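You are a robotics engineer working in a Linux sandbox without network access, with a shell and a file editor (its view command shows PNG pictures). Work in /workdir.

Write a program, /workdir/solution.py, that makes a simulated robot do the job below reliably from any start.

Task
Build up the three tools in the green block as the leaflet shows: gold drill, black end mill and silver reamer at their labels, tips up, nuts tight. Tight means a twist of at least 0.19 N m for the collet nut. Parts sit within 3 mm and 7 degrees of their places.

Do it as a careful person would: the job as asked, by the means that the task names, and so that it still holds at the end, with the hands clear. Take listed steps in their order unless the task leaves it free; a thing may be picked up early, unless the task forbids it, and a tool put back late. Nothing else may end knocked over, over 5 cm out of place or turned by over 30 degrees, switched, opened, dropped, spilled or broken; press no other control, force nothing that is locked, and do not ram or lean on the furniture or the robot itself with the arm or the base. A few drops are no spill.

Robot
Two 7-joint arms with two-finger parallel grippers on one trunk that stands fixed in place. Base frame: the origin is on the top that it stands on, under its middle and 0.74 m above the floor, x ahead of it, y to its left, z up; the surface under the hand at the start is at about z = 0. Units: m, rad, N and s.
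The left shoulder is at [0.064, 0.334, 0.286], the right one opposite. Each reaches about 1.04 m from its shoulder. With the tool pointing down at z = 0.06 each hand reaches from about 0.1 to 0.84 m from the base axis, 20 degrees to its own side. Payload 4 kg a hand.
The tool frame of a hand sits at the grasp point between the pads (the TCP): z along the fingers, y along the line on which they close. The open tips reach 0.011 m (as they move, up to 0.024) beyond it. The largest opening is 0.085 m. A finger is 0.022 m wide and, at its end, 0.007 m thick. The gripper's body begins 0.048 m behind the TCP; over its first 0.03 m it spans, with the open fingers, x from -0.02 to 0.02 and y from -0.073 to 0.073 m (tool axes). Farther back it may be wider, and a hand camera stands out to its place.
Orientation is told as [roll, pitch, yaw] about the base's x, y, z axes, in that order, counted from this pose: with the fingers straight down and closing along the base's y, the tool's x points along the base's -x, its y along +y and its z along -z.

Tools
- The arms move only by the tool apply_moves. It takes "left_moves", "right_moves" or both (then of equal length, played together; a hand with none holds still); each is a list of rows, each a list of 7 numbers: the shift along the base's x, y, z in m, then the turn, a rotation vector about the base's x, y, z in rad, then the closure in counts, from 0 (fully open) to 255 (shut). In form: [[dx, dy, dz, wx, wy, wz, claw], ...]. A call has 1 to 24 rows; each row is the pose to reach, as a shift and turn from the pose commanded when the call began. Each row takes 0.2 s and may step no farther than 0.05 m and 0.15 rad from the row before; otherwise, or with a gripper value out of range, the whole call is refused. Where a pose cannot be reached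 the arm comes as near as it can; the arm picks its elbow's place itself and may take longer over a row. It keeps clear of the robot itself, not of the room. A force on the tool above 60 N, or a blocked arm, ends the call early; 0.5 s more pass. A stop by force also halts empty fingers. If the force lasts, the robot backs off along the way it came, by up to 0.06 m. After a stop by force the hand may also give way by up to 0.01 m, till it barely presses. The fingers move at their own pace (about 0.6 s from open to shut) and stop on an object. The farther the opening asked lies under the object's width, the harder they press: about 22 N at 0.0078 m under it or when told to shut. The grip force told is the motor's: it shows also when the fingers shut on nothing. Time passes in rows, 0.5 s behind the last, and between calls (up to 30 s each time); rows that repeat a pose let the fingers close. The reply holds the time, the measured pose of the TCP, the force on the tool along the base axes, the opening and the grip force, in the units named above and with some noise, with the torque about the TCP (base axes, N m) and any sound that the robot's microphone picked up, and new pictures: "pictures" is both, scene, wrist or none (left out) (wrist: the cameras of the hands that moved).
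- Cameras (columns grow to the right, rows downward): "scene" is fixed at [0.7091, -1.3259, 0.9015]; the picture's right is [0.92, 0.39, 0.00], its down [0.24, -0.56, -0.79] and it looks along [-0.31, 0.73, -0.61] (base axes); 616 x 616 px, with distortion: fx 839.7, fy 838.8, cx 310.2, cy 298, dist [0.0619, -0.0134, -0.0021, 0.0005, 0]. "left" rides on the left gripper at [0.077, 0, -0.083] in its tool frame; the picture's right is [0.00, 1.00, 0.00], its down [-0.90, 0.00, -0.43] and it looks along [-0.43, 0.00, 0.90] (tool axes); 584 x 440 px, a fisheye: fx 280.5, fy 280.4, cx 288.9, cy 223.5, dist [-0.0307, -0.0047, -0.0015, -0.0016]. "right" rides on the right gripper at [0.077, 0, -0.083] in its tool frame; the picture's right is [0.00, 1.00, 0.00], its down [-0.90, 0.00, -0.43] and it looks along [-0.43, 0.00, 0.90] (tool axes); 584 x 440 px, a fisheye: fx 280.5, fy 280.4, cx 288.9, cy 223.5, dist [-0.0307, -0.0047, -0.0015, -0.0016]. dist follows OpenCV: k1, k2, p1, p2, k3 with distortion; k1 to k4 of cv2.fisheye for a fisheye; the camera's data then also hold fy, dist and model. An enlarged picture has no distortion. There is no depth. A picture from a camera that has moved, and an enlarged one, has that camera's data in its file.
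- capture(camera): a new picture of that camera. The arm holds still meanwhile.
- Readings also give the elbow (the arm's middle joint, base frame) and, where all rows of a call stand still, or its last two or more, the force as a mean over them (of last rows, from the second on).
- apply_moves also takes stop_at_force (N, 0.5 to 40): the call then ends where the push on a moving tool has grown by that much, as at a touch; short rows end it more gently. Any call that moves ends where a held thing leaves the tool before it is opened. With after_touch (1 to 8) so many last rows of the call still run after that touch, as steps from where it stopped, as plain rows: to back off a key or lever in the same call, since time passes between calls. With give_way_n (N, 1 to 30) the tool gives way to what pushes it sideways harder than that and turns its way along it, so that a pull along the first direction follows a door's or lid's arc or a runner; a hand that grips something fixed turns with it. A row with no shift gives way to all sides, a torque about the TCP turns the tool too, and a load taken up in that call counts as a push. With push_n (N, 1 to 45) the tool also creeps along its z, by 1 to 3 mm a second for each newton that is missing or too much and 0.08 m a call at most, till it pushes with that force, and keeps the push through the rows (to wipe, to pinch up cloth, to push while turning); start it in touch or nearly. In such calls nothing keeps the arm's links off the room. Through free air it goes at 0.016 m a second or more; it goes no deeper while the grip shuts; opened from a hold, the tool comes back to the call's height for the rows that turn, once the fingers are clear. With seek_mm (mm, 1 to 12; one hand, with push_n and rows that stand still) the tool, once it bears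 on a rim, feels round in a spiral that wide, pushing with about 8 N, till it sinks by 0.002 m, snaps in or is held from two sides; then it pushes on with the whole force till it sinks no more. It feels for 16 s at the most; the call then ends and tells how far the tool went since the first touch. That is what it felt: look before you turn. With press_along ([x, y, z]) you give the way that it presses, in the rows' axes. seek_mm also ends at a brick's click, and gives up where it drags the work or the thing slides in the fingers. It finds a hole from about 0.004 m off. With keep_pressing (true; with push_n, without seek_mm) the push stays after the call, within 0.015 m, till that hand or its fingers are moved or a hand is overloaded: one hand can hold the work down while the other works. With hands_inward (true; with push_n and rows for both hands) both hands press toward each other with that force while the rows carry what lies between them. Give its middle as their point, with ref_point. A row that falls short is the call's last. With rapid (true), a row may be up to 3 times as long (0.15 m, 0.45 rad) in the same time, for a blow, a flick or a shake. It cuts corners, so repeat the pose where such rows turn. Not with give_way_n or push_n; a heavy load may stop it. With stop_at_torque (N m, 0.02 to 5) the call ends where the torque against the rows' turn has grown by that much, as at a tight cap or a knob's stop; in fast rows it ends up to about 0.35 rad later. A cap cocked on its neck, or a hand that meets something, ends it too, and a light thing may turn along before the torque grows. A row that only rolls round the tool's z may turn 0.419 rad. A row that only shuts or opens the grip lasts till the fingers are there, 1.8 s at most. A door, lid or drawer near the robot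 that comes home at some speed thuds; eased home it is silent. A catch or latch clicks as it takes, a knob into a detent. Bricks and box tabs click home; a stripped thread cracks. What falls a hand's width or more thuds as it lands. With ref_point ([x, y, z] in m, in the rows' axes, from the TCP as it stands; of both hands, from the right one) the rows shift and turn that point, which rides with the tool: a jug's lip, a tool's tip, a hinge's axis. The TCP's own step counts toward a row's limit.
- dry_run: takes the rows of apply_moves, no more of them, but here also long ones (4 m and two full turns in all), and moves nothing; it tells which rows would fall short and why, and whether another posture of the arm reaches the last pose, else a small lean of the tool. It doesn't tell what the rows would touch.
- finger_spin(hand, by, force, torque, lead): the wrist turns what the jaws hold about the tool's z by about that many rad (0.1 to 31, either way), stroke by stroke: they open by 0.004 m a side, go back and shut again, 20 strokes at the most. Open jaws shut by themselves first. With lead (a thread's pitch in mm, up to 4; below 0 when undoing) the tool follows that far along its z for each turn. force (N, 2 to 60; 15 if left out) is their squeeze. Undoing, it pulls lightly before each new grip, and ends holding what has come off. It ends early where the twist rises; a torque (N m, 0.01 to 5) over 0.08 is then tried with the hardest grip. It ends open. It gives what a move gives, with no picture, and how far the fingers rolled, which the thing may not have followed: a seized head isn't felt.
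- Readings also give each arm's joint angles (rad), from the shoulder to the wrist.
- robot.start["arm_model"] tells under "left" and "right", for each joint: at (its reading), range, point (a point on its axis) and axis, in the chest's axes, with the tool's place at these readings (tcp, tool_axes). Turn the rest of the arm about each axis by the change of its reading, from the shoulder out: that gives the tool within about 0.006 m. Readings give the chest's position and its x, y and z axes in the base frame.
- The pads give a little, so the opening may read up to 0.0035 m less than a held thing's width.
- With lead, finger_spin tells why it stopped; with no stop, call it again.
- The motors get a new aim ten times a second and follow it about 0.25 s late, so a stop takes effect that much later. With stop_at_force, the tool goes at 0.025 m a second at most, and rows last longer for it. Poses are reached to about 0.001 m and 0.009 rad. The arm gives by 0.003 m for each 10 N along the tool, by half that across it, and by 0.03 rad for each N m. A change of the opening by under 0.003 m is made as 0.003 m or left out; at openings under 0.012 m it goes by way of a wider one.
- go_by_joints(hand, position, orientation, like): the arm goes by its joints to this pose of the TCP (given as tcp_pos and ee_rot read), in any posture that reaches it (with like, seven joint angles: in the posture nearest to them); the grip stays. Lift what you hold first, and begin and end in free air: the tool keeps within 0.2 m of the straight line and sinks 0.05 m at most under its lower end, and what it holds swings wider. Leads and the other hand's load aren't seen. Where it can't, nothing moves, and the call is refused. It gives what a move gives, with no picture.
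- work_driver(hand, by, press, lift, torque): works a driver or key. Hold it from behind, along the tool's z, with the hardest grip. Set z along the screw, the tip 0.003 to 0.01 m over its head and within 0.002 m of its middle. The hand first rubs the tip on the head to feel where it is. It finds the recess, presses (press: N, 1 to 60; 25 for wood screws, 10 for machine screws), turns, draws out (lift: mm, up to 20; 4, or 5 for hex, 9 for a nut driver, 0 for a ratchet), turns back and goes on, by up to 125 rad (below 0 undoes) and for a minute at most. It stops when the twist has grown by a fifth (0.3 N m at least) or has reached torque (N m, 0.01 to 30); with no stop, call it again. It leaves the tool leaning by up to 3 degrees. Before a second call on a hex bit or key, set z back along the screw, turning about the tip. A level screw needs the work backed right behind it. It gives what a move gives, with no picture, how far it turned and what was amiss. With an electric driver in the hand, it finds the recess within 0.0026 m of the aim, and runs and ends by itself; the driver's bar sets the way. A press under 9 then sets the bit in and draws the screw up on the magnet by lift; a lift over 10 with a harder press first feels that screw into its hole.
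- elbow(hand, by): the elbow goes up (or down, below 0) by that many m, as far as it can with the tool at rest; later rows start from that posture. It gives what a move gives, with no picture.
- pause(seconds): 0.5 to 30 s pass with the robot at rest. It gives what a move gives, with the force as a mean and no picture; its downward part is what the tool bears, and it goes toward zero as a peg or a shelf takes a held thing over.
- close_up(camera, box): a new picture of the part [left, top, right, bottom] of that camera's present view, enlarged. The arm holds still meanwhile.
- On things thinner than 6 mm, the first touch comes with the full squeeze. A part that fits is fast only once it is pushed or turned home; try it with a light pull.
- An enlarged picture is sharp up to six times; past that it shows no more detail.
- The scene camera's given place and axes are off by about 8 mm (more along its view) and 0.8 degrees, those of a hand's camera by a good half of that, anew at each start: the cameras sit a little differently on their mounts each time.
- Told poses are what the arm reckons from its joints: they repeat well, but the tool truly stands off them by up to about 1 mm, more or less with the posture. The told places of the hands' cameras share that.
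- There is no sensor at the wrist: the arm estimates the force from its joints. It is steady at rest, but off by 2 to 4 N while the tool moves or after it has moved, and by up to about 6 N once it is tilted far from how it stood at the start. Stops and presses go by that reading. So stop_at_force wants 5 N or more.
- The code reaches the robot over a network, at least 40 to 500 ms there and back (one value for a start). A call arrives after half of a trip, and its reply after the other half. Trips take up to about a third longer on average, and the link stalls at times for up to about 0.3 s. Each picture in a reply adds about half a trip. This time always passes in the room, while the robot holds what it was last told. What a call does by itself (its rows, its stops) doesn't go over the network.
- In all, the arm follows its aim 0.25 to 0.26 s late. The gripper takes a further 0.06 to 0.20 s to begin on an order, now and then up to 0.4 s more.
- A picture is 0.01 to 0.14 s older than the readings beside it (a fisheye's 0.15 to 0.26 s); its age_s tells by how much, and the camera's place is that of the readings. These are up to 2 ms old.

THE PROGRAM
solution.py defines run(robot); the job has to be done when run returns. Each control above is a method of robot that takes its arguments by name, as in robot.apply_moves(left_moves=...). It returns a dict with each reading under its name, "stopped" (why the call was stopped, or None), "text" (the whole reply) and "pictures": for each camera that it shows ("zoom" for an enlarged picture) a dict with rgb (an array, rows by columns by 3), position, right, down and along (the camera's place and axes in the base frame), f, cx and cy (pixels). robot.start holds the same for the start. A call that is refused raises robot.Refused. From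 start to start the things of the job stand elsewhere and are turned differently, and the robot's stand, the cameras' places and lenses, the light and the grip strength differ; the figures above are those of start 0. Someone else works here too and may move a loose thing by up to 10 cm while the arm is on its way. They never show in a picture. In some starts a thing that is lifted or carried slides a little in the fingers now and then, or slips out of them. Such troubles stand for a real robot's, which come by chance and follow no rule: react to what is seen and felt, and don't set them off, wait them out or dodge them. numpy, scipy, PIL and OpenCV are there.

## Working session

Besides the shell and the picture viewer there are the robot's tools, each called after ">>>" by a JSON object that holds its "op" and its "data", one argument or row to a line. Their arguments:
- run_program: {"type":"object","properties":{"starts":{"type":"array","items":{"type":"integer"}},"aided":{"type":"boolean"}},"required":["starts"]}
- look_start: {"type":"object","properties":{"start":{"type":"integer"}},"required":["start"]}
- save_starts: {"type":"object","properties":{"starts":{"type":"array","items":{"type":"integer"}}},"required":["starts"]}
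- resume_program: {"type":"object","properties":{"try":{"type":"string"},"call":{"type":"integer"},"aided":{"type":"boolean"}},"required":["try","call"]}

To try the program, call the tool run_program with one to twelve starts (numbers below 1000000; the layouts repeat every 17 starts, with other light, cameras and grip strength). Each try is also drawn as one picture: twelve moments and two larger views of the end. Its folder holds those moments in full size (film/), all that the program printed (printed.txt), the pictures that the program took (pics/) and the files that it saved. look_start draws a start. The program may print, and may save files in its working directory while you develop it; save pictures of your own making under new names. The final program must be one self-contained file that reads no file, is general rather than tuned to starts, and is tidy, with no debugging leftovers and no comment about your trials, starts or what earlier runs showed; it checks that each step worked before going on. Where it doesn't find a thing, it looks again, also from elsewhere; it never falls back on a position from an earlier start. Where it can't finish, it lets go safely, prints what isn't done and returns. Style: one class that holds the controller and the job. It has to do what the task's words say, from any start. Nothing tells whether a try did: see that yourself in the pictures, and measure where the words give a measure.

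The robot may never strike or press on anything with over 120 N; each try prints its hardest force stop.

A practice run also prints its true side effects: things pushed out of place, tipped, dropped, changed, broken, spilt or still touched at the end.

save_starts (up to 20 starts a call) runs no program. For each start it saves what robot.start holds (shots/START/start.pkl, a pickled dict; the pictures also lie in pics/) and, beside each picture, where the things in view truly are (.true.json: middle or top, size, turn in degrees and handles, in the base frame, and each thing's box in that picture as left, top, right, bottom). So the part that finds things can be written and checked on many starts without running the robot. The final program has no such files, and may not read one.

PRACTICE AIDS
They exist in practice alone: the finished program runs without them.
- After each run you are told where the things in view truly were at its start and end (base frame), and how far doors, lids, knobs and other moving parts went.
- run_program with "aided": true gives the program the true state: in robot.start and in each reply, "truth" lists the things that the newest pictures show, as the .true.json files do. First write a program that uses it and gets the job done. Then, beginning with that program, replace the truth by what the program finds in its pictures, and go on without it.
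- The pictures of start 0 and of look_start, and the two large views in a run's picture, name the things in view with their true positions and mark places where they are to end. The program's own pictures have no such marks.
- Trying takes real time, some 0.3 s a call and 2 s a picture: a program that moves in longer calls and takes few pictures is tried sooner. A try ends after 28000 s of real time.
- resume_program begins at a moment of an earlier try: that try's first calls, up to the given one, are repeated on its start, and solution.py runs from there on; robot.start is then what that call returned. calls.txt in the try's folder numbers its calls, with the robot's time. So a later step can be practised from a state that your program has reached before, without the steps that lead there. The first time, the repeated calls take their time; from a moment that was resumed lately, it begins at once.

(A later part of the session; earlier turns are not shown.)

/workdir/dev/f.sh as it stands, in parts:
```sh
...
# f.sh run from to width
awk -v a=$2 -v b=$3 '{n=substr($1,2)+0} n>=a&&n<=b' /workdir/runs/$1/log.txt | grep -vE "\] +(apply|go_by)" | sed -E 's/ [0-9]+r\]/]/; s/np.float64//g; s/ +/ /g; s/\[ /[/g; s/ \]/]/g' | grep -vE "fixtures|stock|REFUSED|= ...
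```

View /workdir/runs/038_start126/film.png

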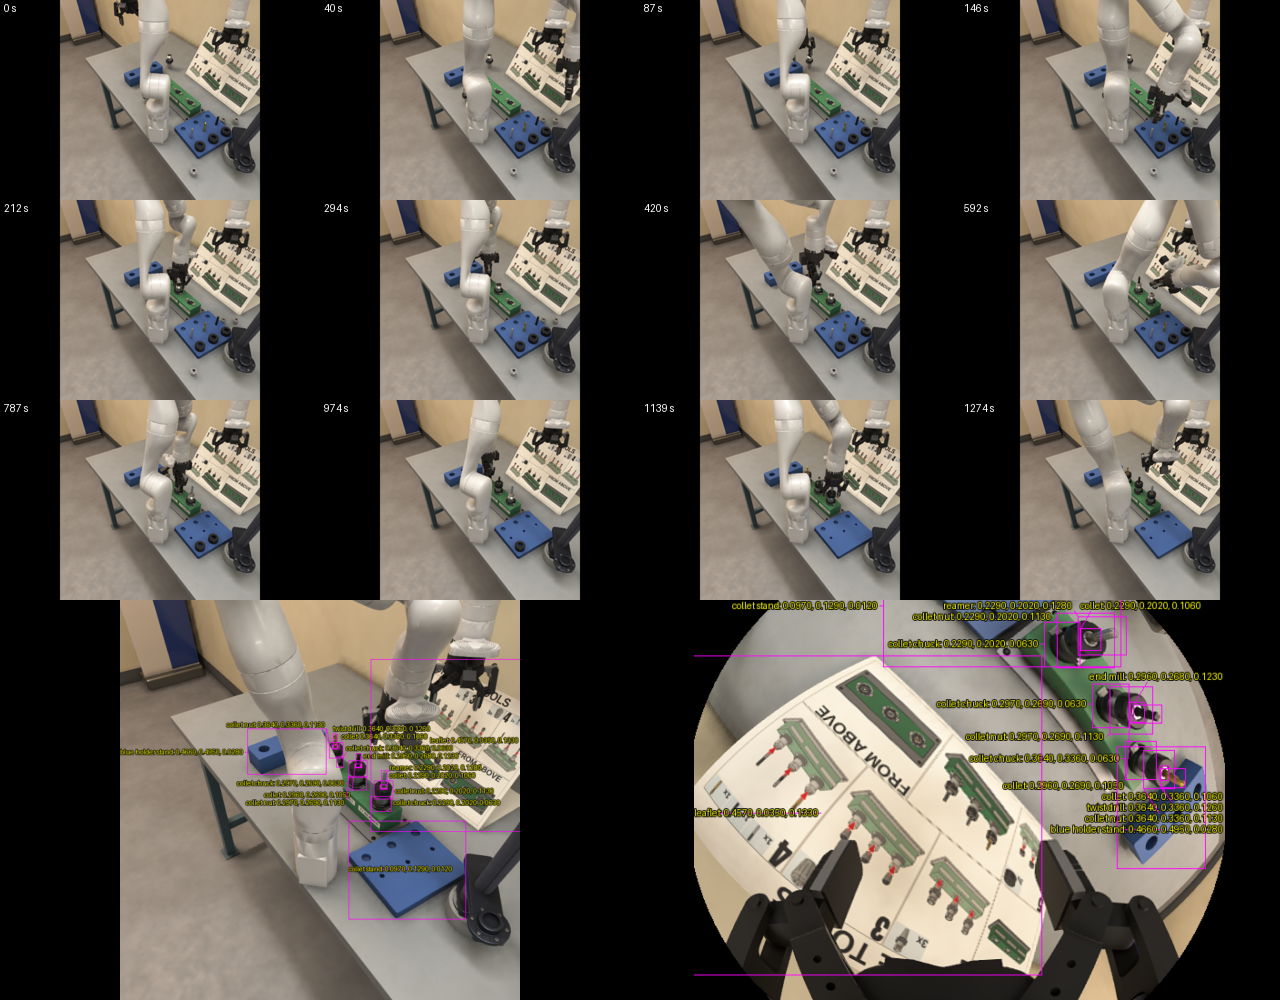

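```bash
cd /workdir; awk '{n=substr($1,2)+0} n>=322&&n<=420' runs/038_start124/log.txt | sed -E 's/np.float64//g; s/ +/ /g; s/ q \[.*\] / /; s/ [0-9]+r\]/]/; s/\{.rapid.: True\}/R/' | cut -c1-150; grep -h "stroke" runs/038_start124/log.txt | cut -c1-150
```

```text
[322 735s] apply 7 R [ 0.2967 -0.2687 0.117 ] [-0.002 -0.003 0.955] F [ 0.7 -0.3 1.2] Tz 0.08 w 0.0416 22.9 
[323 736s] apply 2 [ 0.2967 -0.2687 0.117 ] [-0.002 -0.003 0.955] F [0.4 0.3 1.3] Tz 0.05 w 0.0531 0.1 
[324 739s] apply 7 R [ 0.2966 -0.2689 0.118 ] [-0.001 0. -2.597] F [-1. -0.1 1.2] Tz -0.12 w 0.0531 0.1 
[325 740s] apply 2 [ 0.2967 -0.269 0.1179] [-0.001 -0.002 -2.599] F [-0.9 -0.2 1.4] Tz -0.11 w 0.0416 23.0 
[326 742s] apply 7 R [ 0.2968 -0.2687 0.1171] [-0.002 -0.005 0.944] F [-0.4 -0.3 5.6] Tz -0.05 w 0.0416 22.4 
[327 744s] apply 2 [ 0.2968 -0.2685 0.1161] [-0.002 -0.005 0.951] F [ 0.1 -0.3 2.9] Tz -0.1 w 0.0531 0.0 
[328 746s] apply 7 R [ 0.2972 -0.2688 0.1177] [-0.002 0.002 -2.595] F [-0.1 1.1 1.8] Tz -0.02 w 0.0531 0.1 
[329 748s] apply 2 [ 0.2967 -0.2689 0.1172] [-0.002 0. -2.595] F [0.2 0.9 2.1] Tz -0.04 w 0.0416 22.3 
[330 750s] apply 7 R [ 0.2967 -0.2685 0.1163] [ 0. -0.007 0.949] F [-1.7 4.2 1.7] Tz -0.14 w 0.0416 23.0 
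[331 751s] apply 2 [ 0.2966 -0.2696 0.1163] [ 0. -0.009 0.949] F [-1.5 1.8 2. ] Tz -0.21 w 0.0531 0.1 
[332 754s] apply 7 R [ 0.2966 -0.2689 0.1174] [-0.001 -0.003 -2.597] F [-2.3 1.1 1.8] Tz 0.15 w 0.0531 0.0 
[333 756s] apply 2 [ 0.297 -0.2689 0.1178] [ 0. -0.003 -2.597] F [-1.7 1.2 2.1] Tz 0.17 w 0.0416 22.7 
[334 758s] apply 7 R [ 0.2966 -0.2685 0.1167] [-0.002 -0.005 0.953] F [-0.6 0.3 1.2] Tz -0.08 w 0.0416 22.8 
[335 760s] apply 2 [ 0.2966 -0.2686 0.1167] [-0.002 -0.005 0.953] F [-0.6 0.2 0.8] Tz -0.03 w 0.0531 0.1 
[336 762s] apply 7 R [ 0.2966 -0.2693 0.1174] [-0.003 0.001 -2.595] F [-1.2 1. 1. ] Tz 0.09 w 0.0531 0.0 
[337 764s] apply 2 [ 0.2964 -0.2691 0.1173] [-0.002 -0.002 -2.599] F [-0.4 0.5 1.7] Tz 0.08 w 0.0416 22.7 
[338 767s] apply 7 R [ 0.297 -0.2686 0.1161] [ 0. -0.007 0.953] F [0.6 2.4 0.6] Tz 0.04 w 0.0416 22.3 
[339 768s] apply 2 [ 0.2962 -0.2693 0.1162] [-0.002 -0.007 0.953] F [-0.2 1. -0.2] Tz 0.01 w 0.0531 0.0 
[340 770s] apply 7 R [ 0.2973 -0.2692 0.1181] [-0.002 -0.002 -2.597] F [-0.1 0.7 0.5] Tz 0.03 w 0.0531 0.0 
[341 772s] apply 2 [ 0.297 -0.269 0.1178] [-0.002 -0.002 -2.599] F [ 0.1 -0.1 0.9] Tz 0.04 w 0.0416 22.8 
[342 774s] apply 7 R [ 0.2966 -0.2687 0.1165] [-0.004 -0.004 0.954] F [ 0.2 2.6 -0.3] Tz 0.2 w 0.0416 23.2 
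[343 775s] apply 2 [ 0.2966 -0.2687 0.1165] [-0.004 -0.004 0.954] F [ 0.2 0.7 -0.3] Tz 0.1 w 0.0531 0.0 
[344 778s] apply 7 R [ 0.2963 -0.2689 0.1176] [-0.004 0.002 -2.595] F [-0.8 1.6 0.8] Tz -0.07 w 0.0531 0.1 
[345 779s] apply 2 [ 0.2962 -0.2691 0.1175] [-0.002 0. -2.597] F [-0.4 1.4 0.8] Tz -0.07 w 0.0416 22.7 
[346 782s] apply 7 R [ 0.2964 -0.2687 0.1166] [ 0. -0.004 0.953] F [-1.3 2.5 2.2] Tz 0.09 w 0.0416 22.8 
[347 783s] apply 2 [ 0.2964 -0.2687 0.1166] [ 0. -0.004 0.953] F [-0.5 1.2 1.6] Tz -0.05 w 0.0531 0.2 
[348 786s] apply 7 R [ 0.2964 -0.2687 0.1179] [ 0. 0. -2.591] F [-0.6 0.7 0.5] Tz 0.01 w 0.0531 0.0 
[349 786s] apply 1 R [ 0.2964 -0.2691 0.1175] [ 0. -0.002 -2.698] F [ 0.9 -0.3 0.1] Tz 0.08 w 0.0531 0.1 
[350 787s] apply 1 R [ 0.2965 -0.2692 0.1172] [ 0.002 -0.002 -2.791] F [-0.5 -0.1 1.3] Tz 0.11 w 0.0531 0.1 
[351 788s] apply 1 R [ 0.2968 -0.2694 0.1171] [ 0.002 0. -2.895] F [-0.7 0.4 0. ] Tz 0.12 w 0.0531 0.0 
[352 789s] apply 1 R [ 0.2967 -0.2684 0.1178] [ 0.002 0. -2.988] F [0.2 0.3 1.7] Tz 0.07 w 0.0531 0.0 
[353 790s] apply 1 R [ 0.2965 -0.2688 0.1173] [ 0. 0. -3.091] F [-0.2 -0.2 0.3] Tz -0.05 w 0.0531 0.0 
[354 791s] apply 1 R [ 0.2964 -0.269 0.1171] [0.002 0. 3.098] F [ 1. -0.5 1.1] Tz -0.03 w 0.0531 0.0 
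[355 791s] apply 1 R [ 0.2965 -0.269 0.1171] [0.002 0. 3. ] F [-0.4 0.7 1.1] Tz 0.0 w 0.0531 0.1 
[356 792s] apply 1 R [ 0.2966 -0.2692 0.1181] [0.002 0. 2.902] F [-1. 1.1 1.1] Tz 0.07 w 0.0531 0.2 
[356 792s] twist 0.046
[357 793s] apply 2 R [ 0.2973 -0.2693 0.1181] [-0.001 -0.002 -2.593] F [0.2 1.1 1.8] Tz -0.02 w 0.0531 0.0 
[358 795s] apply 2 [ 0.297 -0.2689 0.118 ] [-0.004 -0.003 -2.598] F [0.7 1. 2. ] Tz -0.06 w 0.0416 22.7 
[359 796s] apply 1 R [ 0.2968 -0.269 0.1178] [-0.002 -0.004 -2.691] F [-0.8 0.5 1.1] Tz 0.14 w 0.0416 22.8 
[360 796s] apply 1 R [ 0.2975 -0.2685 0.1177] [-0.002 -0.001 -2.786] F [1.1 0.6 0. ] Tz 0.25 w 0.0416 22.7 
[361 797s] apply 1 R [ 0.296 -0.269 0.1178] [ 0.002 -0.002 -2.882] F [0.4 0.2 0.4] Tz 0.15 w 0.0416 22.5 
[362 798s] apply 1 R [ 0.2967 -0.2689 0.1177] [ 0. -0.001 -2.984] F [-0.4 1. 2.1] Tz 0.05 w 0.0416 22.7 
[363 799s] apply 1 R [ 0.2976 -0.2688 0.1176] [ 0. 0. -3.077] F [2.3 1.7 1.4] Tz 0.3 w 0.0416 22.8 
[364 800s] apply 1 R [ 0.2964 -0.269 0.1177] [0.002 0. 3.11 ] F [0. 1.1 1.6] Tz 0.21 w 0.0416 23.0 
[365 800s] apply 1 R [ 0.2962 -0.2689 0.1176] [0. 0. 3.005] F [0.1 1.8 1. ] Tz 0.16 w 0.0416 22.9 
[366 801s] apply 1 R [ 0.2956 -0.2686 0.1176] [ 0. -0.002 2.909] F [-2.3 2.3 1.2] Tz 0.19 w 0.0416 22.9 
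[366 801s] twist 0.181
[367 802s] apply 2 [ 0.2966 -0.2685 0.1174] [ 0. -0.002 2.901] F [-0.8 1. 0.4] Tz 0.05 w 0.0531 0.1 
[368 804s] apply 7 [ 0.297 -0.269 0.1777] [ 0. -0.002 2.901] F [-1.7 0.4 0.1] Tz -0.02 w 0.0531 0.0 
[370 810s] go_by 0 off 0.4 dq 0.01 [ 0.2618 -0.265 0.1954] [ 0.138 -0.091 -2.259] F [ 0.1 -1. -0.1] Tz -0.09 w 0.0531 0.1 
[371 814s] go_by 0 off 0.4 dq 0.01 [ 0.3114 -0.323 0.2151] [ 0.056 -0.293 -1.107] F [-0.9 1.7 1.6] Tz 0.08 w 0.0531 0.1 
[372 815s] go_by 0 off 0.7 dq 0.17 [ 0.2952 -0.2664 0.2173] [-0.002 -0.349 -1.049] F [ 0.1 -0.6 2.5] Tz -0.14 w 0.0531 0.1 
[373 815s] sight nut mid [ 0.2969 -0.2692 0.114 ] tilt 0.8 score 0.57 foot 0.103 axis off [-0.6 0.2 0. ] views [(0.49), (0.58)]
[373 815s] PRINT Once more: the nut is not tight yet.
[374 817s] apply 2 [ 0.2952 -0.2669 0.217 ] [-0.002 -0.347 -1.051] F [ 0.2 -0.3 2.4] Tz -0.14 w 0.0591 0.1 
[374 817s] ===== 374 tighten [(0.0, None)]
[375 818s] apply 2 [ 0.2952 -0.2669 0.2169] [-0.003 -0.347 -1.051] F [ 0.3 -0.3 2.4] Tz -0.14 w 0.0531 0.1 
[376 820s] go_by 0 off 0.3 dq 0.07 [ 0.2109 -0.277 0.1784] [ 0.025 -0.064 -1.91 ] F [0.3 0.8 0.9] Tz 0.2 w 0.0531 0.1 
[377 822s] go_by 0 off 0.8 dq 0.02 [ 0.2973 -0.2694 0.2022] [-0.003 0. -2.599] F [-1.5 1.6 1.6] Tz 0.06 w 0.0531 0.1 
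[379 827s] apply 15 {'stop_at_force': 9} [ 0.2955 -0.2689 0.117 ] [-0.003 0. -2.597] F [0.7 0.1 2.2] Tz 0.01 w 0.0531 0.1 
[379 827s] stroke 22 [ 0.2965 -0.2692 0.117 0. 0. -2.6 ] -5.33
[380 828s] apply 2 [ 0.2956 -0.2691 0.117 ] [ 0.004 -0.004 -2.599] F [0.5 0. 2.4] Tz 0.02 w 0.0416 23.0 
[381 831s] apply 7 R [ 0.2961 -0.2691 0.1164] [ 0. -0.004 0.953] F [0.1 1.3 4. ] Tz 0.19 w 0.0416 22.1 
[382 832s] apply 2 [ 0.2962 -0.2691 0.1153] [ 0. -0.003 0.951] F [-0.3 1.2 0.9] Tz 0.0 w 0.0531 0.1 
[383 834s] apply 7 R [ 0.2963 -0.2692 0.1168] [ 0.003 -0.006 -2.601] F [-0.3 0.9 -0.4] Tz -0.05 w 0.0531 0.1 
[384 836s] apply 2 [ 0.2959 -0.2691 0.1167] [ 0.003 0. -2.601] F [-0.6 0.7 0.2] Tz -0.01 w 0.0416 22.8 
[385 838s] apply 7 R [ 0.2965 -0.2689 0.1164] [0. 0.004 0.955] F [-0.4 0. 4.3] Tz 0.29 w 0.0416 22.5 
[386 840s] apply 2 [ 0.2953 -0.269 0.116 ] [ 0.006 -0.004 0.955] F [-1.8 0.3 0.9] Tz -0.02 w 0.0531 0.1 
[387 842s] apply 7 R [ 0.2958 -0.2695 0.1165] [ 0.006 -0.002 -2.599] F [-1.1 0.2 0.3] Tz -0.12 w 0.0531 0.1 
[388 844s] apply 2 [ 0.2959 -0.2692 0.1167] [ 0.004 0. -2.599] F [-0.8 0.9 -0.1] Tz -0.11 w 0.0416 22.9 
[389 846s] apply 7 R [ 0.2959 -0.2693 0.1161] [0. 0. 0.953] F [0.7 1.9 1.3] Tz -0.04 w 0.0416 22.8 
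[390 848s] apply 2 [ 0.2958 -0.2694 0.1154] [0. 0.002 0.953] F [0.5 1.1 1.4] Tz -0.12 w 0.0531 0.2 
[391 850s] apply 7 R [ 0.2962 -0.269 0.117 ] [ 0.004 0.005 -2.598] F [-0.1 0.4 2.1] Tz -0.04 w 0.0531 0.1 
[392 851s] apply 1 R [ 0.2959 -0.2689 0.1166] [ 0.003 0.002 -2.7 ] F [-0.4 0.5 1. ] Tz -0.06 w 0.0531 0.0 
[393 852s] apply 1 R [ 0.2959 -0.269 0.1166] [ 0.005 0.004 -2.793] F [-0.3 -0.1 1.1] Tz -0.21 w 0.0531 0.1 
[394 853s] apply 1 R [ 0.2959 -0.269 0.1162] [ 0.004 0.003 -2.894] F [-0.6 0.2 1.4] Tz -0.19 w 0.0531 0.1 
[395 854s] apply 1 R [ 0.2959 -0.2692 0.1161] [ 0.005 0.004 -2.995] F [0.2 0.3 1.3] Tz -0.1 w 0.0531 0.0 
[396 854s] apply 1 R [ 0.2959 -0.2692 0.117 ] [ 0.005 0.003 -3.087] F [-0.4 0. 1.1] Tz -0.04 w 0.0531 0.1 
[397 855s] apply 1 R [ 0.2958 -0.2688 0.1165] [0.005 0.004 3.094] F [-1. -0.5 0.9] Tz -0.09 w 0.0531 0.0 
[398 856s] apply 1 R [ 0.2961 -0.2688 0.1165] [0.005 0.003 3. ] F [-0.4 0.3 0.8] Tz 0.05 w 0.0531 0.1 
[399 857s] apply 1 R [ 0.2959 -0.2691 0.1171] [0.005 0.004 2.901] F [1.7 0.7 2.1] Tz 0.03 w 0.0531 0.0 
[399 857s] twist -0.076
[400 858s] apply 2 R [ 0.296 -0.2691 0.1166] [ 0.003 0.005 -2.599] F [-0.7 0. 1. ] Tz 0.0 w 0.0531 0.0 
[401 860s] apply 2 [ 0.2955 -0.2691 0.1177] [ 0.002 -0.002 -2.601] F [-1.2 0.6 2.8] Tz -0.01 w 0.0416 22.6 
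[402 860s] apply 1 R [ 0.2954 -0.269 0.1173] [ 0.002 -0.002 -2.695] F [-0.1 0.2 1.5] Tz 0.18 w 0.0416 22.7 
[403 861s] apply 1 R [ 0.2956 -0.269 0.1172] [ 0. -0.003 -2.787] F [ 0.6 -0.2 2.5] Tz 0.18 w 0.0416 23.1 
[404 862s] apply 1 R [ 0.2955 -0.2689 0.1171] [ 0. -0.004 -2.888] F [0.9 0.1 2.5] Tz 0.23 w 0.0416 22.4 
[405 863s] apply 1 R [ 0.2957 -0.2687 0.1171] [ 0.002 0.002 -2.986] F [0.2 0.5 0.3] Tz 0.32 w 0.0416 22.3 
[406 864s] apply 1 R [ 0.2949 -0.2687 0.1166] [ 0. 0.002 -3.079] F [-3.3 -0.1 1.6] Tz 0.39 w 0.0416 23.1 
[407 864s] apply 1 R [ 0.2963 -0.2689 0.1169] [-0.002 0. 3.105] F [-0.7 -1.4 1.3] Tz 0.26 w 0.0416 22.8 
[408 865s] apply 1 R [ 0.2957 -0.2686 0.1165] [0.003 0. 3.007] F [ 0.5 -0.6 1. ] Tz 0.13 w 0.0416 22.6 
[409 866s] apply 1 R [ 0.295 -0.2684 0.1166] [ 0. -0.004 2.907] F [-1.6 3.2 2. ] Tz 0.13 w 0.0416 22.6 
[409 866s] twist 0.228
[410 868s] apply 2 [ 0.2959 -0.2693 0.1167] [ 0. -0.004 2.899] F [-0.1 1.5 0.9] Tz -0.13 w 0.0531 0.1 
[411 870s] apply 7 [ 0.296 -0.269 0.1771] [ 0.002 -0.004 2.899] F [ 0.3 1.6 -1.2] Tz -0.01 w 0.0531 0.1 
[413 875s] go_by 0 off 0.3 dq 0.02 [ 0.2619 -0.2649 0.1954] [ 0.135 -0.091 -2.262] F [-0.5 -0.1 1. ] Tz -0.02 w 0.0531 0.0 
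[414 878s] go_by 0 off 0.4 dq 0.09 [ 0.227 -0.2192 0.1956] [-0.009 -0.143 -1.18 ] F [ 0.5 -0.8 2.8] Tz 0.16 w 0.0531 0.1 
[415 880s] go_by 0 off 0.6 dq 0.06 [ 0.2957 -0.2666 0.2168] [-0.007 -0.348 -1.049] F [-0.7 2.1 1.4] Tz -0.11 w 0.0531 0.1 
[416 880s] sight nut mid [ 0.297 -0.2687 0.114 ] tilt 0.1 score 0.59 foot 0.103 axis off [-0.6 0.2 0. ] views [(0.49), (0.58)]
[416 880s] ===== 416 install [(-0.095, 'nut')]
[416 880s] take nut mid [ 0.4975 -0.5469 0.035 ] tilt 0.0 score 0.53 socket -0.095
[417 885s] go_by 0 off 0.5 dq 0.09 [ 0.238 -0.4186 0.2172] [ 0.07 -0.391 -2.588] F [-0.6 0.3 0.8] Tz -0.12 w 0.0531 0.0 
[418 888s] go_by 0 off 0.7 dq 0.02 [ 0.4973 -0.5467 0.1344] [ 0. -0.005 -2.442] F [-0.8 1.3 1.2] Tz -0.09 w 0.0531 0.0 
[96 199s 388r] stroke 22 [ 0.2971 -0.2694  0.116   0.      0.     -0.39  ] -3.12
[128 270s 516r] stroke 22 [ 0.2298 -0.2023  0.116   0.      0.     -0.    ] -2.73
[153 332s 627r] stroke 22 [ 0.3645 -0.3364  0.116   0.      0.     -0.65  ] -3.38
[304 699s 1195r] stroke 22 [ 0.2965 -0.2692  0.117   0.      0.     -2.6   ] -5.33
[379 827s 1435r] stroke 22 [ 0.2965 -0.2692  0.117   0.      0.     -2.6   ] -5.33
[438 926s 1643r] stroke 22 [ 0.2306 -0.2027  0.1185  0.      0.     -0.    ] -2.73
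[510 1069s 1939r] stroke 22 [ 0.2306 -0.2027  0.1185  0.      0.     -0.    ] -2.73
[566 1167s 2101r] stroke 22 [ 0.3632 -0.3359  0.1225  0.      0.     -2.6   ] -5.33
```

```bash
cd /workdir; ls; cat build.sh; wc -l dev/parts/*; cat dev/cfg.py
```

```text
build.sh
dev
mont.py
pics
runs
shots
show.sh
solution.py
start0
#!/bin/bash
cd /workdir
if [ "$1" = final ]; then cat dev/parts/[a-e]_*.py > solution.py; else cat dev/parts/[a-e]_*.py dev/parts/z_dev.py > solution.py; fi
python3 -c "import ast;ast.parse(open('solution.py').read())" && wc -l solution.py
   80 dev/parts/a_head.py
  142 dev/parts/b_geom.py
  311 dev/parts/c_vision.py
  176 dev/parts/d_find.py
  905 dev/parts/e_job.py
  137 dev/parts/z_dev.py
 1751 total
KEEP=1
LIMIT=2800
STATES={}
```

```bash
cd /workdir; cat dev/parts/e_job.py
```

```text
class ToolBuilder:
    """Drives the arm that is nearer to the block, and builds the three tools with it.
    A step that does not work raises RuntimeError; the robot then backs off, looks again and repeats it."""

    def __init__(self, robot):
        self.robot, self.readings = robot, dict(robot.start)
        self.hand = self.shoulder = self.camera = self.block = None
        self.opening = FULL_OPENING
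        self.mount = np.zeros(6)
        self.fixtures, self.slabs, self.holes = [], [], []
        self.survey_shifts = cycle([(0, 0), (0.05, -0.05), (-0.05, 0.04), (0, -0.03)])
        self.sockets = [SimpleNamespace(x=step * SOCKET_PITCH, cutter=None, stack=[], tight=False)
                        for step in (0, -1, 1)]
        self.loose, self.misses, self.stock_known, self.strewn, self.touches = [], [], False, False, 0
        self.held = self.taken_from = self.unseated = self.lost = self.last_seen = None

    # ------------------------------------------------------------ moving

    def call(self, control, **arguments):
        """Makes a move; tells whether it was stopped on the way."""
        self.readings.update(getattr(self.robot, control)(**arguments))
        if self.held and self.reading("gripper_width") < 0.55 * width_of(self.held):
            self.lost = moved(self.held, tool_axes(self.pose()), self.pose()[:3])
            self.held, self.strewn = None, True
            self.forget(self.lost)
            raise RuntimeError(f"the {self.lost.kind} has slipped out of the fingers")
        return bool(self.readings["stopped"])

    def reading(self, name, hand=None):
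        return np.array(self.readings[f"{hand or self.hand}_{name}"])

    def pose(self):
        return np.r_[self.reading("tcp_pos"), self.reading("ee_rot")]

    def rows(self, path, start=None):
        pose = self.pose() if start is None else start
        turns = Rotation.from_matrix(tool_axes(path) @ tool_axes(pose).T).as_rotvec()
        claw = round(float(np.clip((FULL_OPENING - self.opening) / METRES_PER_COUNT, 0, 255)))
        return {f"{self.hand}_moves": [[*row, claw] for row in np.c_[path[:, :3] - pose[:3], turns].tolist()]}

    def joints(self):
        return joints_of(self.shoulder, self.pose())

    def follow(self, path, **options):
        """Moves along the poses; tells whether the move was stopped on the way."""
        return any(self.call("apply_moves", **self.rows(path[first:first + 24]), **options)
                   for first in range(0, len(path), 24))

    def line_to(self, goal, step=0.03):
        """The poses along a straight line from here."""
        pose = self.pose()
        change = np.r_[goal[:3] - pose[:3], wrap(goal[3:] - pose[3:])]
        count = int(max(np.linalg.norm(change[:3]) / step, np.abs(change[3:]).sum() / 0.14)) + 1
        return np.linspace(pose, pose + change, count + 1)[1:]

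    def move(self, path):
        """Goes along the poses through free air and comes to rest."""
        if self.follow(np.vstack([path, path[-1], path[-1]])) or np.linalg.norm(self.pose()[:3] - path[-1, :3]) > 0.005:
            raise RuntimeError("the arm did not get where it should")

    def lower(self, goal):
        """Goes down to the goal, the last of the way slowly; tells whether it touched something."""
        pose = self.pose()
        slow = min(0.032, (pose[2] - goal[2]) * 2 / 3)
        heights = np.r_[np.linspace(pose[2] - goal[2], slow, 9)[1:], np.linspace(slow, 0, 17)[1:]]
        return self.follow(raised(goal, heights), stop_at_force=7)

    def grip(self, opening):
        if opening != self.opening:
            self.opening = opening
            self.follow(np.tile(self.pose(), (2, 1)))

    def close_on(self, part):
        self.grip(0)
        if abs(self.reading("gripper_width") - width_of(part)) > max(0.004, 0.17 * width_of(part)):
            self.grip(width_of(part) + PLAY)
            self.forget(part, in_vain=True)
            raise RuntimeError(f"the fingers did not get hold of the {part.kind}")

    def spheres(self):
        """The hand as it is now, with what it holds, even if that has slid."""
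        if not self.held:
            return hand_spheres(self.opening)
        slid = moved(self.held, np.eye(3), -SLIDE * UP @ tool_axes(self.pose()))
        return np.vstack([hand_spheres(width_of(self.held)), spheres_of(self.held), spheres_of(slid)[:12]])

    def known_parts(self):
        stacked = [part for socket in self.sockets for part in socket.stack]
        return self.loose + stacked + [self.unseated] * bool(self.unseated)

    def obstacles(self, ignore=()):
        return self.fixtures + [piece for part in self.known_parts() if not any(part is other for other in ignore)
                                for piece in shape_of(part)]

    def room_at(self, point):
        return min(point[2], *(distance(point) for distance in self.obstacles()))

    def merit_of(self, spots):
        """How well spots on the bench suit a part: in the open and not too close to the arm, but near the block."""
        from_arm, from_block = (np.linalg.norm((spots - place)[..., :2], axis=-1)
                                for place in (self.shoulder, self.block))
        room = np.min([distance(spots) for distance in self.obstacles()], axis=0)
        return np.minimum(room, 0.07) + 0.5 * np.minimum(from_arm - 0.24, 0) - 0.06 * from_block

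    def sinking(self, part):
        """By how much the middle of a part is nearer to something than it can be."""
        return max(min(height for _, height in KINDS[part.kind].rests) - self.room_at(middle_of(part)), 0)

    def has_room(self, part):
        """Whether a part can be where it seems to be, without sinking into something or standing on a hole."""
        over_hole = np.linalg.norm((self.holes - part.foot)[:, :2], axis=1).min() < 0.01
        if part.kind in LABELS and not is_lying(part) and over_hole != bool(part.hidden):
            return False
        return self.sinking(part) < 0.003

    def unrest(self, part):
        """By how much a lying part sinks into something, or floats with one of its halves, beyond what a fit errs."""
        heights = np.linspace(0, length_of(part.kind), 12)
        gaps = [self.room_at(part.foot + height * part.axis) - radius_of(part.kind, height) for height in heights]
        return max(abs(min(gaps[:7])), abs(min(gaps[5:])), 0.002) - 0.002 if abs(part.axis[2]) < 0.7 else 0.0

    def clearance(self, poses, spheres, ignore=(), floor=0.0):
        """How far the spheres keep from everything at each pose; below 0 also where the arm can't take the pose."""
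        joints = joints_of(self.shoulder, poses)
        room, points = room_of(joints), sphere_centres(spheres, poses)
        upper_arm = (poses_of(self.shoulder, joints)[1] - self.shoulder)[:, None]
        share = np.clip(((points - self.shoulder) * upper_arm).sum(-1) / UPPER_ARM ** 2, 0, 1)[..., None]
        gaps = np.minimum(np.linalg.norm(points - self.shoulder - share * upper_arm, axis=-1) - 0.058,
                          points[..., 2] - floor)
        for distance in self.obstacles(ignore):
            gaps = np.minimum(gaps, distance(points))
        return np.minimum((gaps - spheres[:, 3]).min(-1), np.where(room < 0, room, 1))

    def clearance_above(self, poses, rises, spheres, ignore):
        """The least clearance on the way straight up from each pose."""
        gaps = np.ones(len(poses))
        for share in (0, 1, 0.5, 0.25, 0.75, 0.1):
            free = gaps > 0
            if free.any():
                gaps[free] = np.minimum(gaps[free], self.clearance(raised(poses, share * rises)[free], spheres, ignore))
        return gaps

    def waypoints(self, ends, spheres):
        """Postures with the hand in free air over the bench, those nearest to the way between the ends first."""
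        random, count = np.random.default_rng(0), 600
        between = ends[0] + random.uniform(-0.2, 1.2, (count, 6)).clip(0, 1) * (ends[1] - ends[0])
        places = on_bench(self.block, random.uniform([-0.45, -0.25, 0.15], [0.45, 0.1, 0.4], (count, 3)))
        poses = poses_of(self.shoulder, between)[0]
        poses[:, 3:5] *= random.uniform(-0.5, 1.5, (count, 1)).clip(0, 1)
        joints = joints_of(self.shoulder, np.c_[places, poses[:, 3:]])
        joints[:, 5] = between[:, 5] + random.normal(0, 0.5, count)
        joints = joints[self.clearance(poses_of(self.shoulder, joints)[0], spheres, floor=TRAVEL_HEIGHT) > 0.015]
        return joints[np.argsort(np.linalg.norm((joints[:, None] - ends) * JOINT_SWEEPS, axis=-1).sum(1))]

    def route(self, goal):
        """The joint angles at the corners of a free way to the goal; none if there is no way.
        If there is no direct one, straight legs branch out from both ends until they meet."""
        spheres, floor = self.spheres(), TRAVEL_HEIGHT - 0.015
        poses = np.array([self.pose(), goal])
        ends, margins = joints_of(self.shoulder, poses), self.clearance(poses, spheres, floor=floor) - 0.002

        def advance(start, end):
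            line = np.linspace(start, end, int(np.linalg.norm((end - start) * JOINT_SWEEPS) / 0.012) + 2)
            path = poses_of(self.shoulder, line)[0]
            needed = (margins + 0.1 * np.linalg.norm(path[:, None, :3] - poses[:, :3], axis=-1)).min(1)
            blocked = self.clearance(path, spheres, floor=floor) < np.minimum(needed, 0.012)
            return line[int(0.7 * blocked.argmax())] if blocked.any() else end

        if np.array_equal(advance(*ends), ends[1]):
            return list(ends)
        trees = [[[end]] for end in ends]
        for attempt, target in enumerate(self.waypoints(ends, spheres)):
            for tree in trees[::(-1) ** attempt]:
                chain = min(tree, key=lambda chain: np.linalg.norm((chain[-1] - target) * JOINT_SWEEPS))
                target = advance(chain[-1], target)
                tree.append([*chain, target])
            if trees[0][-1][-1] is trees[1][-1][-1]:
                corners = trees[0][-1] + trees[1][-1][-2::-1]
                for first, corner in enumerate(corners):
                    del corners[first + 1:next((last for last in range(len(corners) - 1, first + 1, -1)
                                                if advance(corner, corners[last]) is corners[last]), 0)]
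                return corners
        return []

    def travel(self, goal, onward=()):
        """Goes to the goal by the joints, so that the arm keeps the posture that the plans count on.
        Tells whether it got there and can go on through the further poses."""
        corners, mirror = self.route(goal), np.resize([1 if self.hand == "left" else -1, 1], 7)
        for start, end in zip(corners, corners[1:]):
            for joints in np.linspace(start, end, int(np.abs(end - start)[:5].max()) + 2)[1:]:
                pose, like = poses_of(self.shoulder, joints)[0].tolist(), (np.insert(joints, 2, 0) * mirror).tolist()
                try:
                    if self.call("go_by_joints", hand=self.hand, position=pose[:3], orientation=pose[3:], like=like):
                        raise RuntimeError("the arm met something on its way")
                except self.robot.Refused:
                    return False
        if corners and onward:
            return "every row" in self.robot.dry_run(**self.rows(np.array(onward)))["text"]
        return bool(corners)

    def back_off(self):
        """Lifts the hand clear of the work; an empty hand first opens a little."""
        if not self.held:
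            self.grip(min(max(self.opening, self.reading("gripper_width") + PLAY / 2), FULL_OPENING))
        pose = self.pose()
        heights = np.arange(0, 0.175 - lowest(self.spheres(), pose), 0.01)
        if len(heights):
            gaps = self.clearance(raised(pose, heights), self.spheres(), floor=TRAVEL_HEIGHT - 0.015)
            self.follow(self.line_to(raised(pose, heights[np.argmax(np.minimum(gaps, 0.012))])))

    # ------------------------------------------------------------ seeing

    def view_of(self, picture):
        spheres = hand_spheres(self.reading("gripper_width"))
        return make_view(picture, self.mount, np.c_[sphere_centres(spheres, self.pose()), spheres[:, 3]])

    def pixel_of(self, point):
        """Where a point shows in the hand camera now, and how far it is from it."""
        local = (point - self.pose()[:3]) @ tool_axes(self.pose())
        return project(self.camera, local), np.linalg.norm(local - self.camera.eye)

    def close_up(self, point, radius):
        pixel, distance = self.pixel_of(point)
        half = np.clip(radius / distance * self.camera.focal[0], 49, 200)
        corner = np.clip(pixel - half, 0, np.array(self.camera.seen.shape[::-1]) - 2 * half)
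        reply = self.robot.close_up(camera=self.hand, box=[int(edge) for edge in [*corner, *corner + 2 * half]])
        return self.view_of(reply["pictures"]["zoom"])

    def go_to_view(self, point, distances, cost_of, floor=TRAVEL_HEIGHT):
        """Brings the camera to a clear view of the point. cost_of rates the directions to it and the wrist's turns."""
        choices = grid(distances, np.radians(np.arange(-20, 51, 10)), np.radians(np.arange(0, 360, 15)))
        poses = poses_holding(CAMERA_PLACE + choices[:, :1] * CLEAR_SIGHT, point, choices * [0, 1, 1])
        sights, joints = -tool_axes(poses) @ CLEAR_SIGHT, joints_of(self.shoulder, poses)
        room, twists = room_of(joints), joints[:, 5]
        rays = point + np.linspace(0.03, 0.18, 11)[:, None, None] * sights
        hidden = np.min([distance(rays).min(0) for distance in self.obstacles()], axis=0)
        costs = cost_of(sights, twists) + 4 * choices[:, 0]
        costs -= 50 * np.minimum(hidden, 0.02) + 5 * np.minimum(room, 0.04)
        order = np.flatnonzero(room > 0)[np.argsort(costs[room > 0])]
        free = (pose for first in range(0, len(order), 60) for batch in [poses[order[first:first + 60]]]
                for pose in batch[self.clearance(batch, self.spheres(), floor=floor - 0.01) > 0.01])
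        return any(self.travel(pose) for pose in islice(free, 0, 15, 3))

    def look_at(self, point, radius, side=None, earlier=()):
        """A close-up of the point: from this side or else from nearby, and from elsewhere than the earlier views.
        None if the camera can't be brought there."""
        twist, used = self.joints()[5], [unit(view.eye - point) for view in earlier]

        def cost_of(sights, twists):
            askew = np.abs(np.arccos(sights[:, 2]) - 0.4) if side is None else np.linalg.norm(sights - side, axis=1)
            repeated = sum(np.maximum(0.4 - np.linalg.norm(sights - sight, axis=1), 0) for sight in used)
            return 2 * askew + 5 * repeated + 0.15 * np.abs(twists - twist)

        return self.close_up(point, radius) if self.go_to_view(point, [0.18, 0.22, 0.26, 0.31], cost_of) else None

    def choose_hand(self):
        """Finds the block roughly, if need be by turning the hand cameras about, and takes the arm next to it."""
< truncated lines 260-630 >
...     if self.travel(raised(pose, 0.13), [pose, pose + shift]):
                    self.forget(part, in_vain=True)
                    self.strewn = True
                    if on_top:
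                        self.lower(pose)
                        path = self.pose() + np.outer(np.linspace(-0.5, 1, 24).clip(0), shift)
                        self.follow(path, push_n=5, press_along=[0, 0, -1])
                    elif not self.follow(self.line_to(pose, 0.006), stop_at_force=9):
                        self.follow(self.line_to(pose + shift, 0.004), stop_at_force=9)
                    self.follow(self.line_to(raised(self.pose() - shift / 20, 0.13), 0.015))
                    return True
        return False

    def set_down(self, socket):
        """Puts the held part down in the open, as upright as the hand can, and turned so that it is easy to take."""
        lean, choices = np.arctan2(self.held.axis[0], -self.held.axis[2]), []
        (tilt, height), _ = self.rest_for(self.held.kind, lean)
        spots = self.spots_round(on_bench(self.block, [0, -0.03, 0]), 0.8, 0.28)
        spots = spots[spots[:, 2] == 0][::23] + height * UP
        angles = grid([0], [lean - np.copysign(tilt, lean)], HEADINGS[::3])
        poses = np.array([poses_holding(middle_of(self.held), spot, angles) for spot in spots])
        merits = self.merit_of(spots) + [min(room_of(joints_of(self.shoulder, each)).max(), 0.04) for each in poses]
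        for _ in range(8):
            best, merit = merits.argmax(), merits.max()
            merits[np.linalg.norm(spots - spots[best], axis=1) < 0.05] = -1
            gaps = self.clearance_above(raised(poses[best], 0.004), 0.15, hand_spheres(width_of(self.held) + PLAY), ())
            for pose, gap in zip(poses[best][gaps > 0.001], gaps[gaps > 0.001]):
                part = moved(self.held, tool_axes(pose), pose[:3])
                part = make_part(part.kind, part.foot, part.axis)
                grasp = next(self.grasps(part, socket), None) or next(self.grasps(part), [9])
                choices.append((grasp[0] - 25 * min(gap, 0.012) - 10 * merit, pose, part))
        for _, pose, part in sorted(choices, key=lambda choice: choice[0])[:12]:
            above = raised(pose, self.lift_of(part))
            if self.travel(above, [pose]):
                self.lower(raised(pose, -0.001))
                self.let_go(above)
                return self.loose.append(part)
        self.put_back()

    def put_back(self):
        """Puts the held part down where it was taken."""
        above, self.stock_known = raised(self.taken_from, 0.14), False
        if not self.travel(above):
            raise RuntimeError(f"there is no room to put the {self.held.kind} down")
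        self.lower(self.taken_from)
        self.let_go(above)

    def let_go(self, above):
        opening, self.held = width_of(self.held) + PLAY, None
        self.grip(opening)
        self.move(self.line_to(above, 0.015))

    def come_over(self, socket):
        """Brings the held part upright over the socket; tells whether it got there."""
        if -self.held.axis[2] < np.cos(MOST_LEAN + 0.1):
            return False
        poses, aboves, gaps = self.placings(self.held, socket, self.block[2] + HEADINGS)
        joints = joints_of(self.shoulder, poses)
        costs = 0.1 * np.abs(joints[:, 5] - self.joints()[5])
        costs -= 25 * np.minimum(gaps, 0.02) + 10 * np.minimum(room_of(joints), 0.04)
        best = [index for index in np.argsort(costs) if gaps[index] > 0.002]
        return any(self.travel(aboves[index], [poses[index]]) for index in best[:12:2])

    def place(self, socket):
        """Lowers the held part into the socket and lets go. Where it meets the rim, it is tried a little aside."""
        name, kind = self.held.kind, KINDS[self.held.kind]
        (release,), (above,), _ = self.placings(self.held, socket, self.pose()[5:])
        foot = (tool_axes(release) @ self.held.foot)[2]
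        release = raised(release, -0.002 * (release[2] + foot < kind.seat + 0.0005))
        for step in range(12):
            aside = np.r_[0.0008 * np.sqrt(step) * about_z(2.4 * step)[:, 0], 0, 0, 0]
            self.move(self.line_to(above + aside))
            self.lower(release + aside)
            if self.pose()[2] + foot < kind.sunk:
                if name == "chuck" and self.pose()[2] + foot > kind.seat + 0.003:
                    self.unseated = make_part(name, self.axis_of(socket) + (kind.seat + KEY_HEIGHT) * UP)
                return self.let_go(above + aside)
            self.move(self.line_to(above + aside))
        self.set_down(socket)
        raise RuntimeError(f"the {name} does not go in")

    def sighting(self, name, socket, heights):
        """The part on the socket's axis, with its foot at one of these heights, that two close-ups show best."""
        base = self.axis_of(socket)
        point = base + (KINDS[name].seat + 0.6 * length_of(name)) * UP
        views = [self.close_up(point, 0.06)]
        side = 0.8 * UP - 0.6 * unit((views[0].eye - point) * [1, 1, 0] @ about_z(1.2))
        views += filter(None, [self.look_at(point, 0.06, side, views)])
        fits = [refine(set_in(name, base, height), views, 0.0007 * np.eye(3), 0.02 * np.eye(3)[:2], (0.002,), 0.01)
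                for height in heights]
        return max(fits, key=lambda fit: fit.score), views

    def check_seat(self, socket):
        name = self.due(socket)
        kind = KINDS[name]
        rises = [0] if name in LABELS else np.arange(0, min(max(kind.rim - kind.seat, 0.012), 0.02), 0.003)
        self.unseated = None
        for _ in range(2):
            part, views = self.sighting(name, socket, np.add(kind.seat, rises))
            crown = [outline_match(name, part.foot[None], part.axis[None], view, 0.002, kind.crown) for view in views]
            if np.mean(crown) > kind.clear:
                break
        else:
            self.strewn = True
            self.forget(part)
            raise RuntimeError(f"the {name} does not show in its place")
        if part.foot[2] > kind.seat + 0.004 or part.axis[2] < np.cos(0.12):
            self.unseated = part
            raise RuntimeError(f"the {name} does not sit right")
        part = set_in(name, middle_of(part), kind.seat)
        socket.stack.append(refine(part, views, 0.0007 * np.eye(3)[:2], weight=0.01))

    def make_room(self, part):
        """Shifts a part that can't be taken where it is, or takes up a neighbour that may be in the way."""
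        ends = [0.012] if part.kind == "chuck" else [0.008, length_of(part.kind) - 0.008] * (part.kind in LABELS)
        if abs(part.axis[2]) < 0.5 and any(self.drag_out(part, grip) for grip in ends):
            return
        for other in sorted(self.loose, key=lambda other: np.linalg.norm(middle_of(other) - middle_of(part))):
            near = np.linalg.norm(middle_of(other) - middle_of(part)) < 0.09
            if near and other is not part and not other.hidden and self.take(other):
                return
        self.touches = 0
        if part.hidden or part is self.unseated or not any(self.push_out(part, far) for far in (0.08, 0.04)):
            self.forget(part)
            raise RuntimeError(f"the {part.kind} is out of reach")

    def install(self, socket):
        """Puts in the part that is due; of several, the one that is easiest to take.
        One that lies awkwardly is only put down anew."""
        name = self.due(socket)
        if not self.held and not (self.unseated and name == "chuck"):
            parts = [self.unseated] if self.unseated else [part for part in self.loose if part.kind == name]
            part = min(parts, key=lambda part: next(self.grasps(part, socket), [np.inf])[0])
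            if not self.take(part, socket) and not self.take(part):
                return self.make_room(part)
        if self.held:
            if self.held.kind != name or not self.come_over(socket):
                return self.set_down(socket if self.held.kind == name else None)
            self.place(socket)
        if self.unseated and name == "chuck":
            self.turn_home(socket)
        self.check_seat(socket)

    # ------------------------------------------------------------ turning

    def come_round(self, socket, part, middle, top):
        """Brings the open fingers down round a part in the socket, at the height of middle; returns a run of poses,
        as long and as upright as there is room for, that turns it clockwise. The part lies as deep between the pads
        as the top of the tool allows, since they squeeze harder there."""
        self.grip(width_of(part) + PLAY)
        headings, strokes = -0.13 * np.arange(70), []
        for lean in np.radians([0, 10, -10, 20, -20, 30, -30]):
            point = max((top - middle) * np.cos(lean) + 0.005 * abs(np.sin(lean)) + 0.0025 - PALM_DEPTH, 0.003) * UP
            poses = poses_holding(point, self.axis_of(socket) + middle * UP, grid([0], [lean], headings))
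            gaps = self.clearance_above(poses, 0.08, self.spheres(), [*socket.stack, part])
            gaps = np.minimum(gaps, room_of(joints_of(self.shoulder, poses)))
            for count in (22, 16, 10, 7):
                least = np.lib.stride_tricks.sliding_window_view(gaps, count).min(1)
                if least.max() > 0.002:
                    strokes.append((abs(lean) - 0.02 * count, poses[least.argmax():][:count]))
        for _, stroke in sorted(strokes, key=lambda item: item[0])[:8]:
            if self.travel(raised(stroke[0], 0.085), list(stroke[::3])):
                if self.follow(self.line_to(stroke[0], 0.006), stop_at_force=9):
                    raise RuntimeError(f"the fingers touched something on their way to the {part.kind}")
                return stroke
        raise RuntimeError(f"the hand can't get round the {part.kind}")

    def turn_home(self, socket):
        """Presses the chuck onto the keys and turns it, by half a turn at the most, until its slots drop over them."""
        chuck, level = self.unseated, KINDS["chuck"].seat + KEY_HEIGHT
        stroke = self.come_round(socket, chuck, level + chuck.grip, level + length_of("chuck"))
        for index in islice(cycle(range(0, len(stroke) - 3, 3)), 10):
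            if index == 0:
                self.grip(width_of(chuck) + PLAY)
                self.follow(self.line_to(stroke[0]))
                self.close_on(chuck)
            path, height = np.linspace(stroke[index], stroke[index + 3], 9)[1:], self.pose()[2]
            self.follow(raised(path, height - stroke[0, 2]), push_n=6, press_along=[0, 0, -1])
            if self.pose()[2] < max(height - 0.0025, stroke[0, 2] - 0.0055):
                break
        self.grip(width_of(chuck) + PLAY)
        self.move(self.line_to(raised(self.pose(), 0.06), 0.015))

    def swing(self, poses):
        """Turns through the poses. They count from the first one, so that a load does not draw the hand aside."""
        if self.call("apply_moves", **self.rows(poses[1:], poses[0]), rapid=True):
            raise RuntimeError("the hand was stopped in its turn")

    def twist_along(self, poses):
        """Turns through the poses one by one; returns the mean reading of the twist."""
        readings = []
        for first in range(len(poses) - 1):
            self.swing(poses[first:first + 2])
            readings.append(self.reading("torque")[2])
        return np.mean(readings)

    def tighten(self, socket):
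        """Screws the nut down stroke by stroke until the pads slip on it, then checks its twist and its height."""
        (cutter, nut), home = socket.stack[2:], KINDS["nut"].seat - THREAD_LENGTH
        stroke = self.come_round(socket, nut, home + 0.012, cutter.foot[2] + length_of(cutter.kind))
        stroke = raised(stroke, np.linspace(0, -0.001, len(stroke)))[::3]
        turns = max(nut.foot[2] - home, 0) / THREAD_PITCH + 0.5
        for _ in np.arange(0, turns * 2 * np.pi, stroke[0, 5] - stroke[-1, 5]):
            self.close_on(nut)
            self.swing(stroke)
            self.grip(width_of(nut) + PLAY)
            self.swing(stroke[::-1])
        steps = np.linspace(stroke[0], stroke[2], 9)
        idle = self.twist_along(steps)
        self.swing(stroke[2::-1])
        self.close_on(nut)
        twist = self.twist_along(steps) - idle
        self.grip(width_of(nut) + PLAY)
        self.move(self.line_to(raised(self.pose(), 0.06), 0.015))
        seen, _ = self.sighting("nut", socket, home + np.arange(-0.003, 0.011, 0.003))
        nut.foot[2], is_down = seen.foot[2], seen.foot[2] < KINDS["nut"].seat - THREAD_PITCH
        if twist < TIGHT and not is_down:
            self.unseated = socket.stack.pop()
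            raise RuntimeError("the nut has not caught its thread")
        if twist < TIGHT or not is_down:
            raise RuntimeError("the nut is not tight yet")
        socket.tight = True

    # ------------------------------------------------------------ the job

    def next_step(self):
        """The first step of the leaflet that is not yet done, or None."""
        if not self.stock_known and not self.held:
            return self.take_stock
        for level in range(4):
            for socket in self.sockets:
                if len(socket.stack) == level:
                    return partial(self.install, socket)
                if level == 3 and not socket.tight:
                    return partial(self.tighten, socket)
        return None

    def build(self):
        self.choose_hand()
        attempts, troubled = Counter(), False
        while step := self.back_off if troubled else self.next_step():
            progress = sum(len(socket.stack) + socket.tight for socket in self.sockets)
            attempts[progress] += 1
            if attempts[progress] > 40:
                raise RuntimeError("this step has been tried too often")
            try:
                step()
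                troubled = False
            except (RuntimeError, self.robot.Refused) as trouble:
                print(f"Once more: {trouble}.")
                troubled = True

    def leave(self):
        """Sets down what is still held, where it was taken, and takes the hand clear."""
        with suppress(RuntimeError, self.robot.Refused):
            if self.held:
                self.put_back()
        with suppress(RuntimeError, self.robot.Refused):
            self.back_off()
            self.follow(self.line_to(raised(self.pose(), 0.05)))

    def run(self):
        try:
            self.build()
            print("The three tools are built and their nuts are tight.")
        except Exception as trouble:
            print(f"Stopped: {trouble}.")
            for socket in self.sockets:
                left = ["chuck", "collet", "cutter", "nut", "tightening"][len(socket.stack) + socket.tight:]
                print(f"Not done for the {socket.cutter or 'tool'}: {', '.join(left) or 'nothing'}.")
        if self.hand:
            self.leave()


def run(robot):
    ToolBuilder(robot).run()
```

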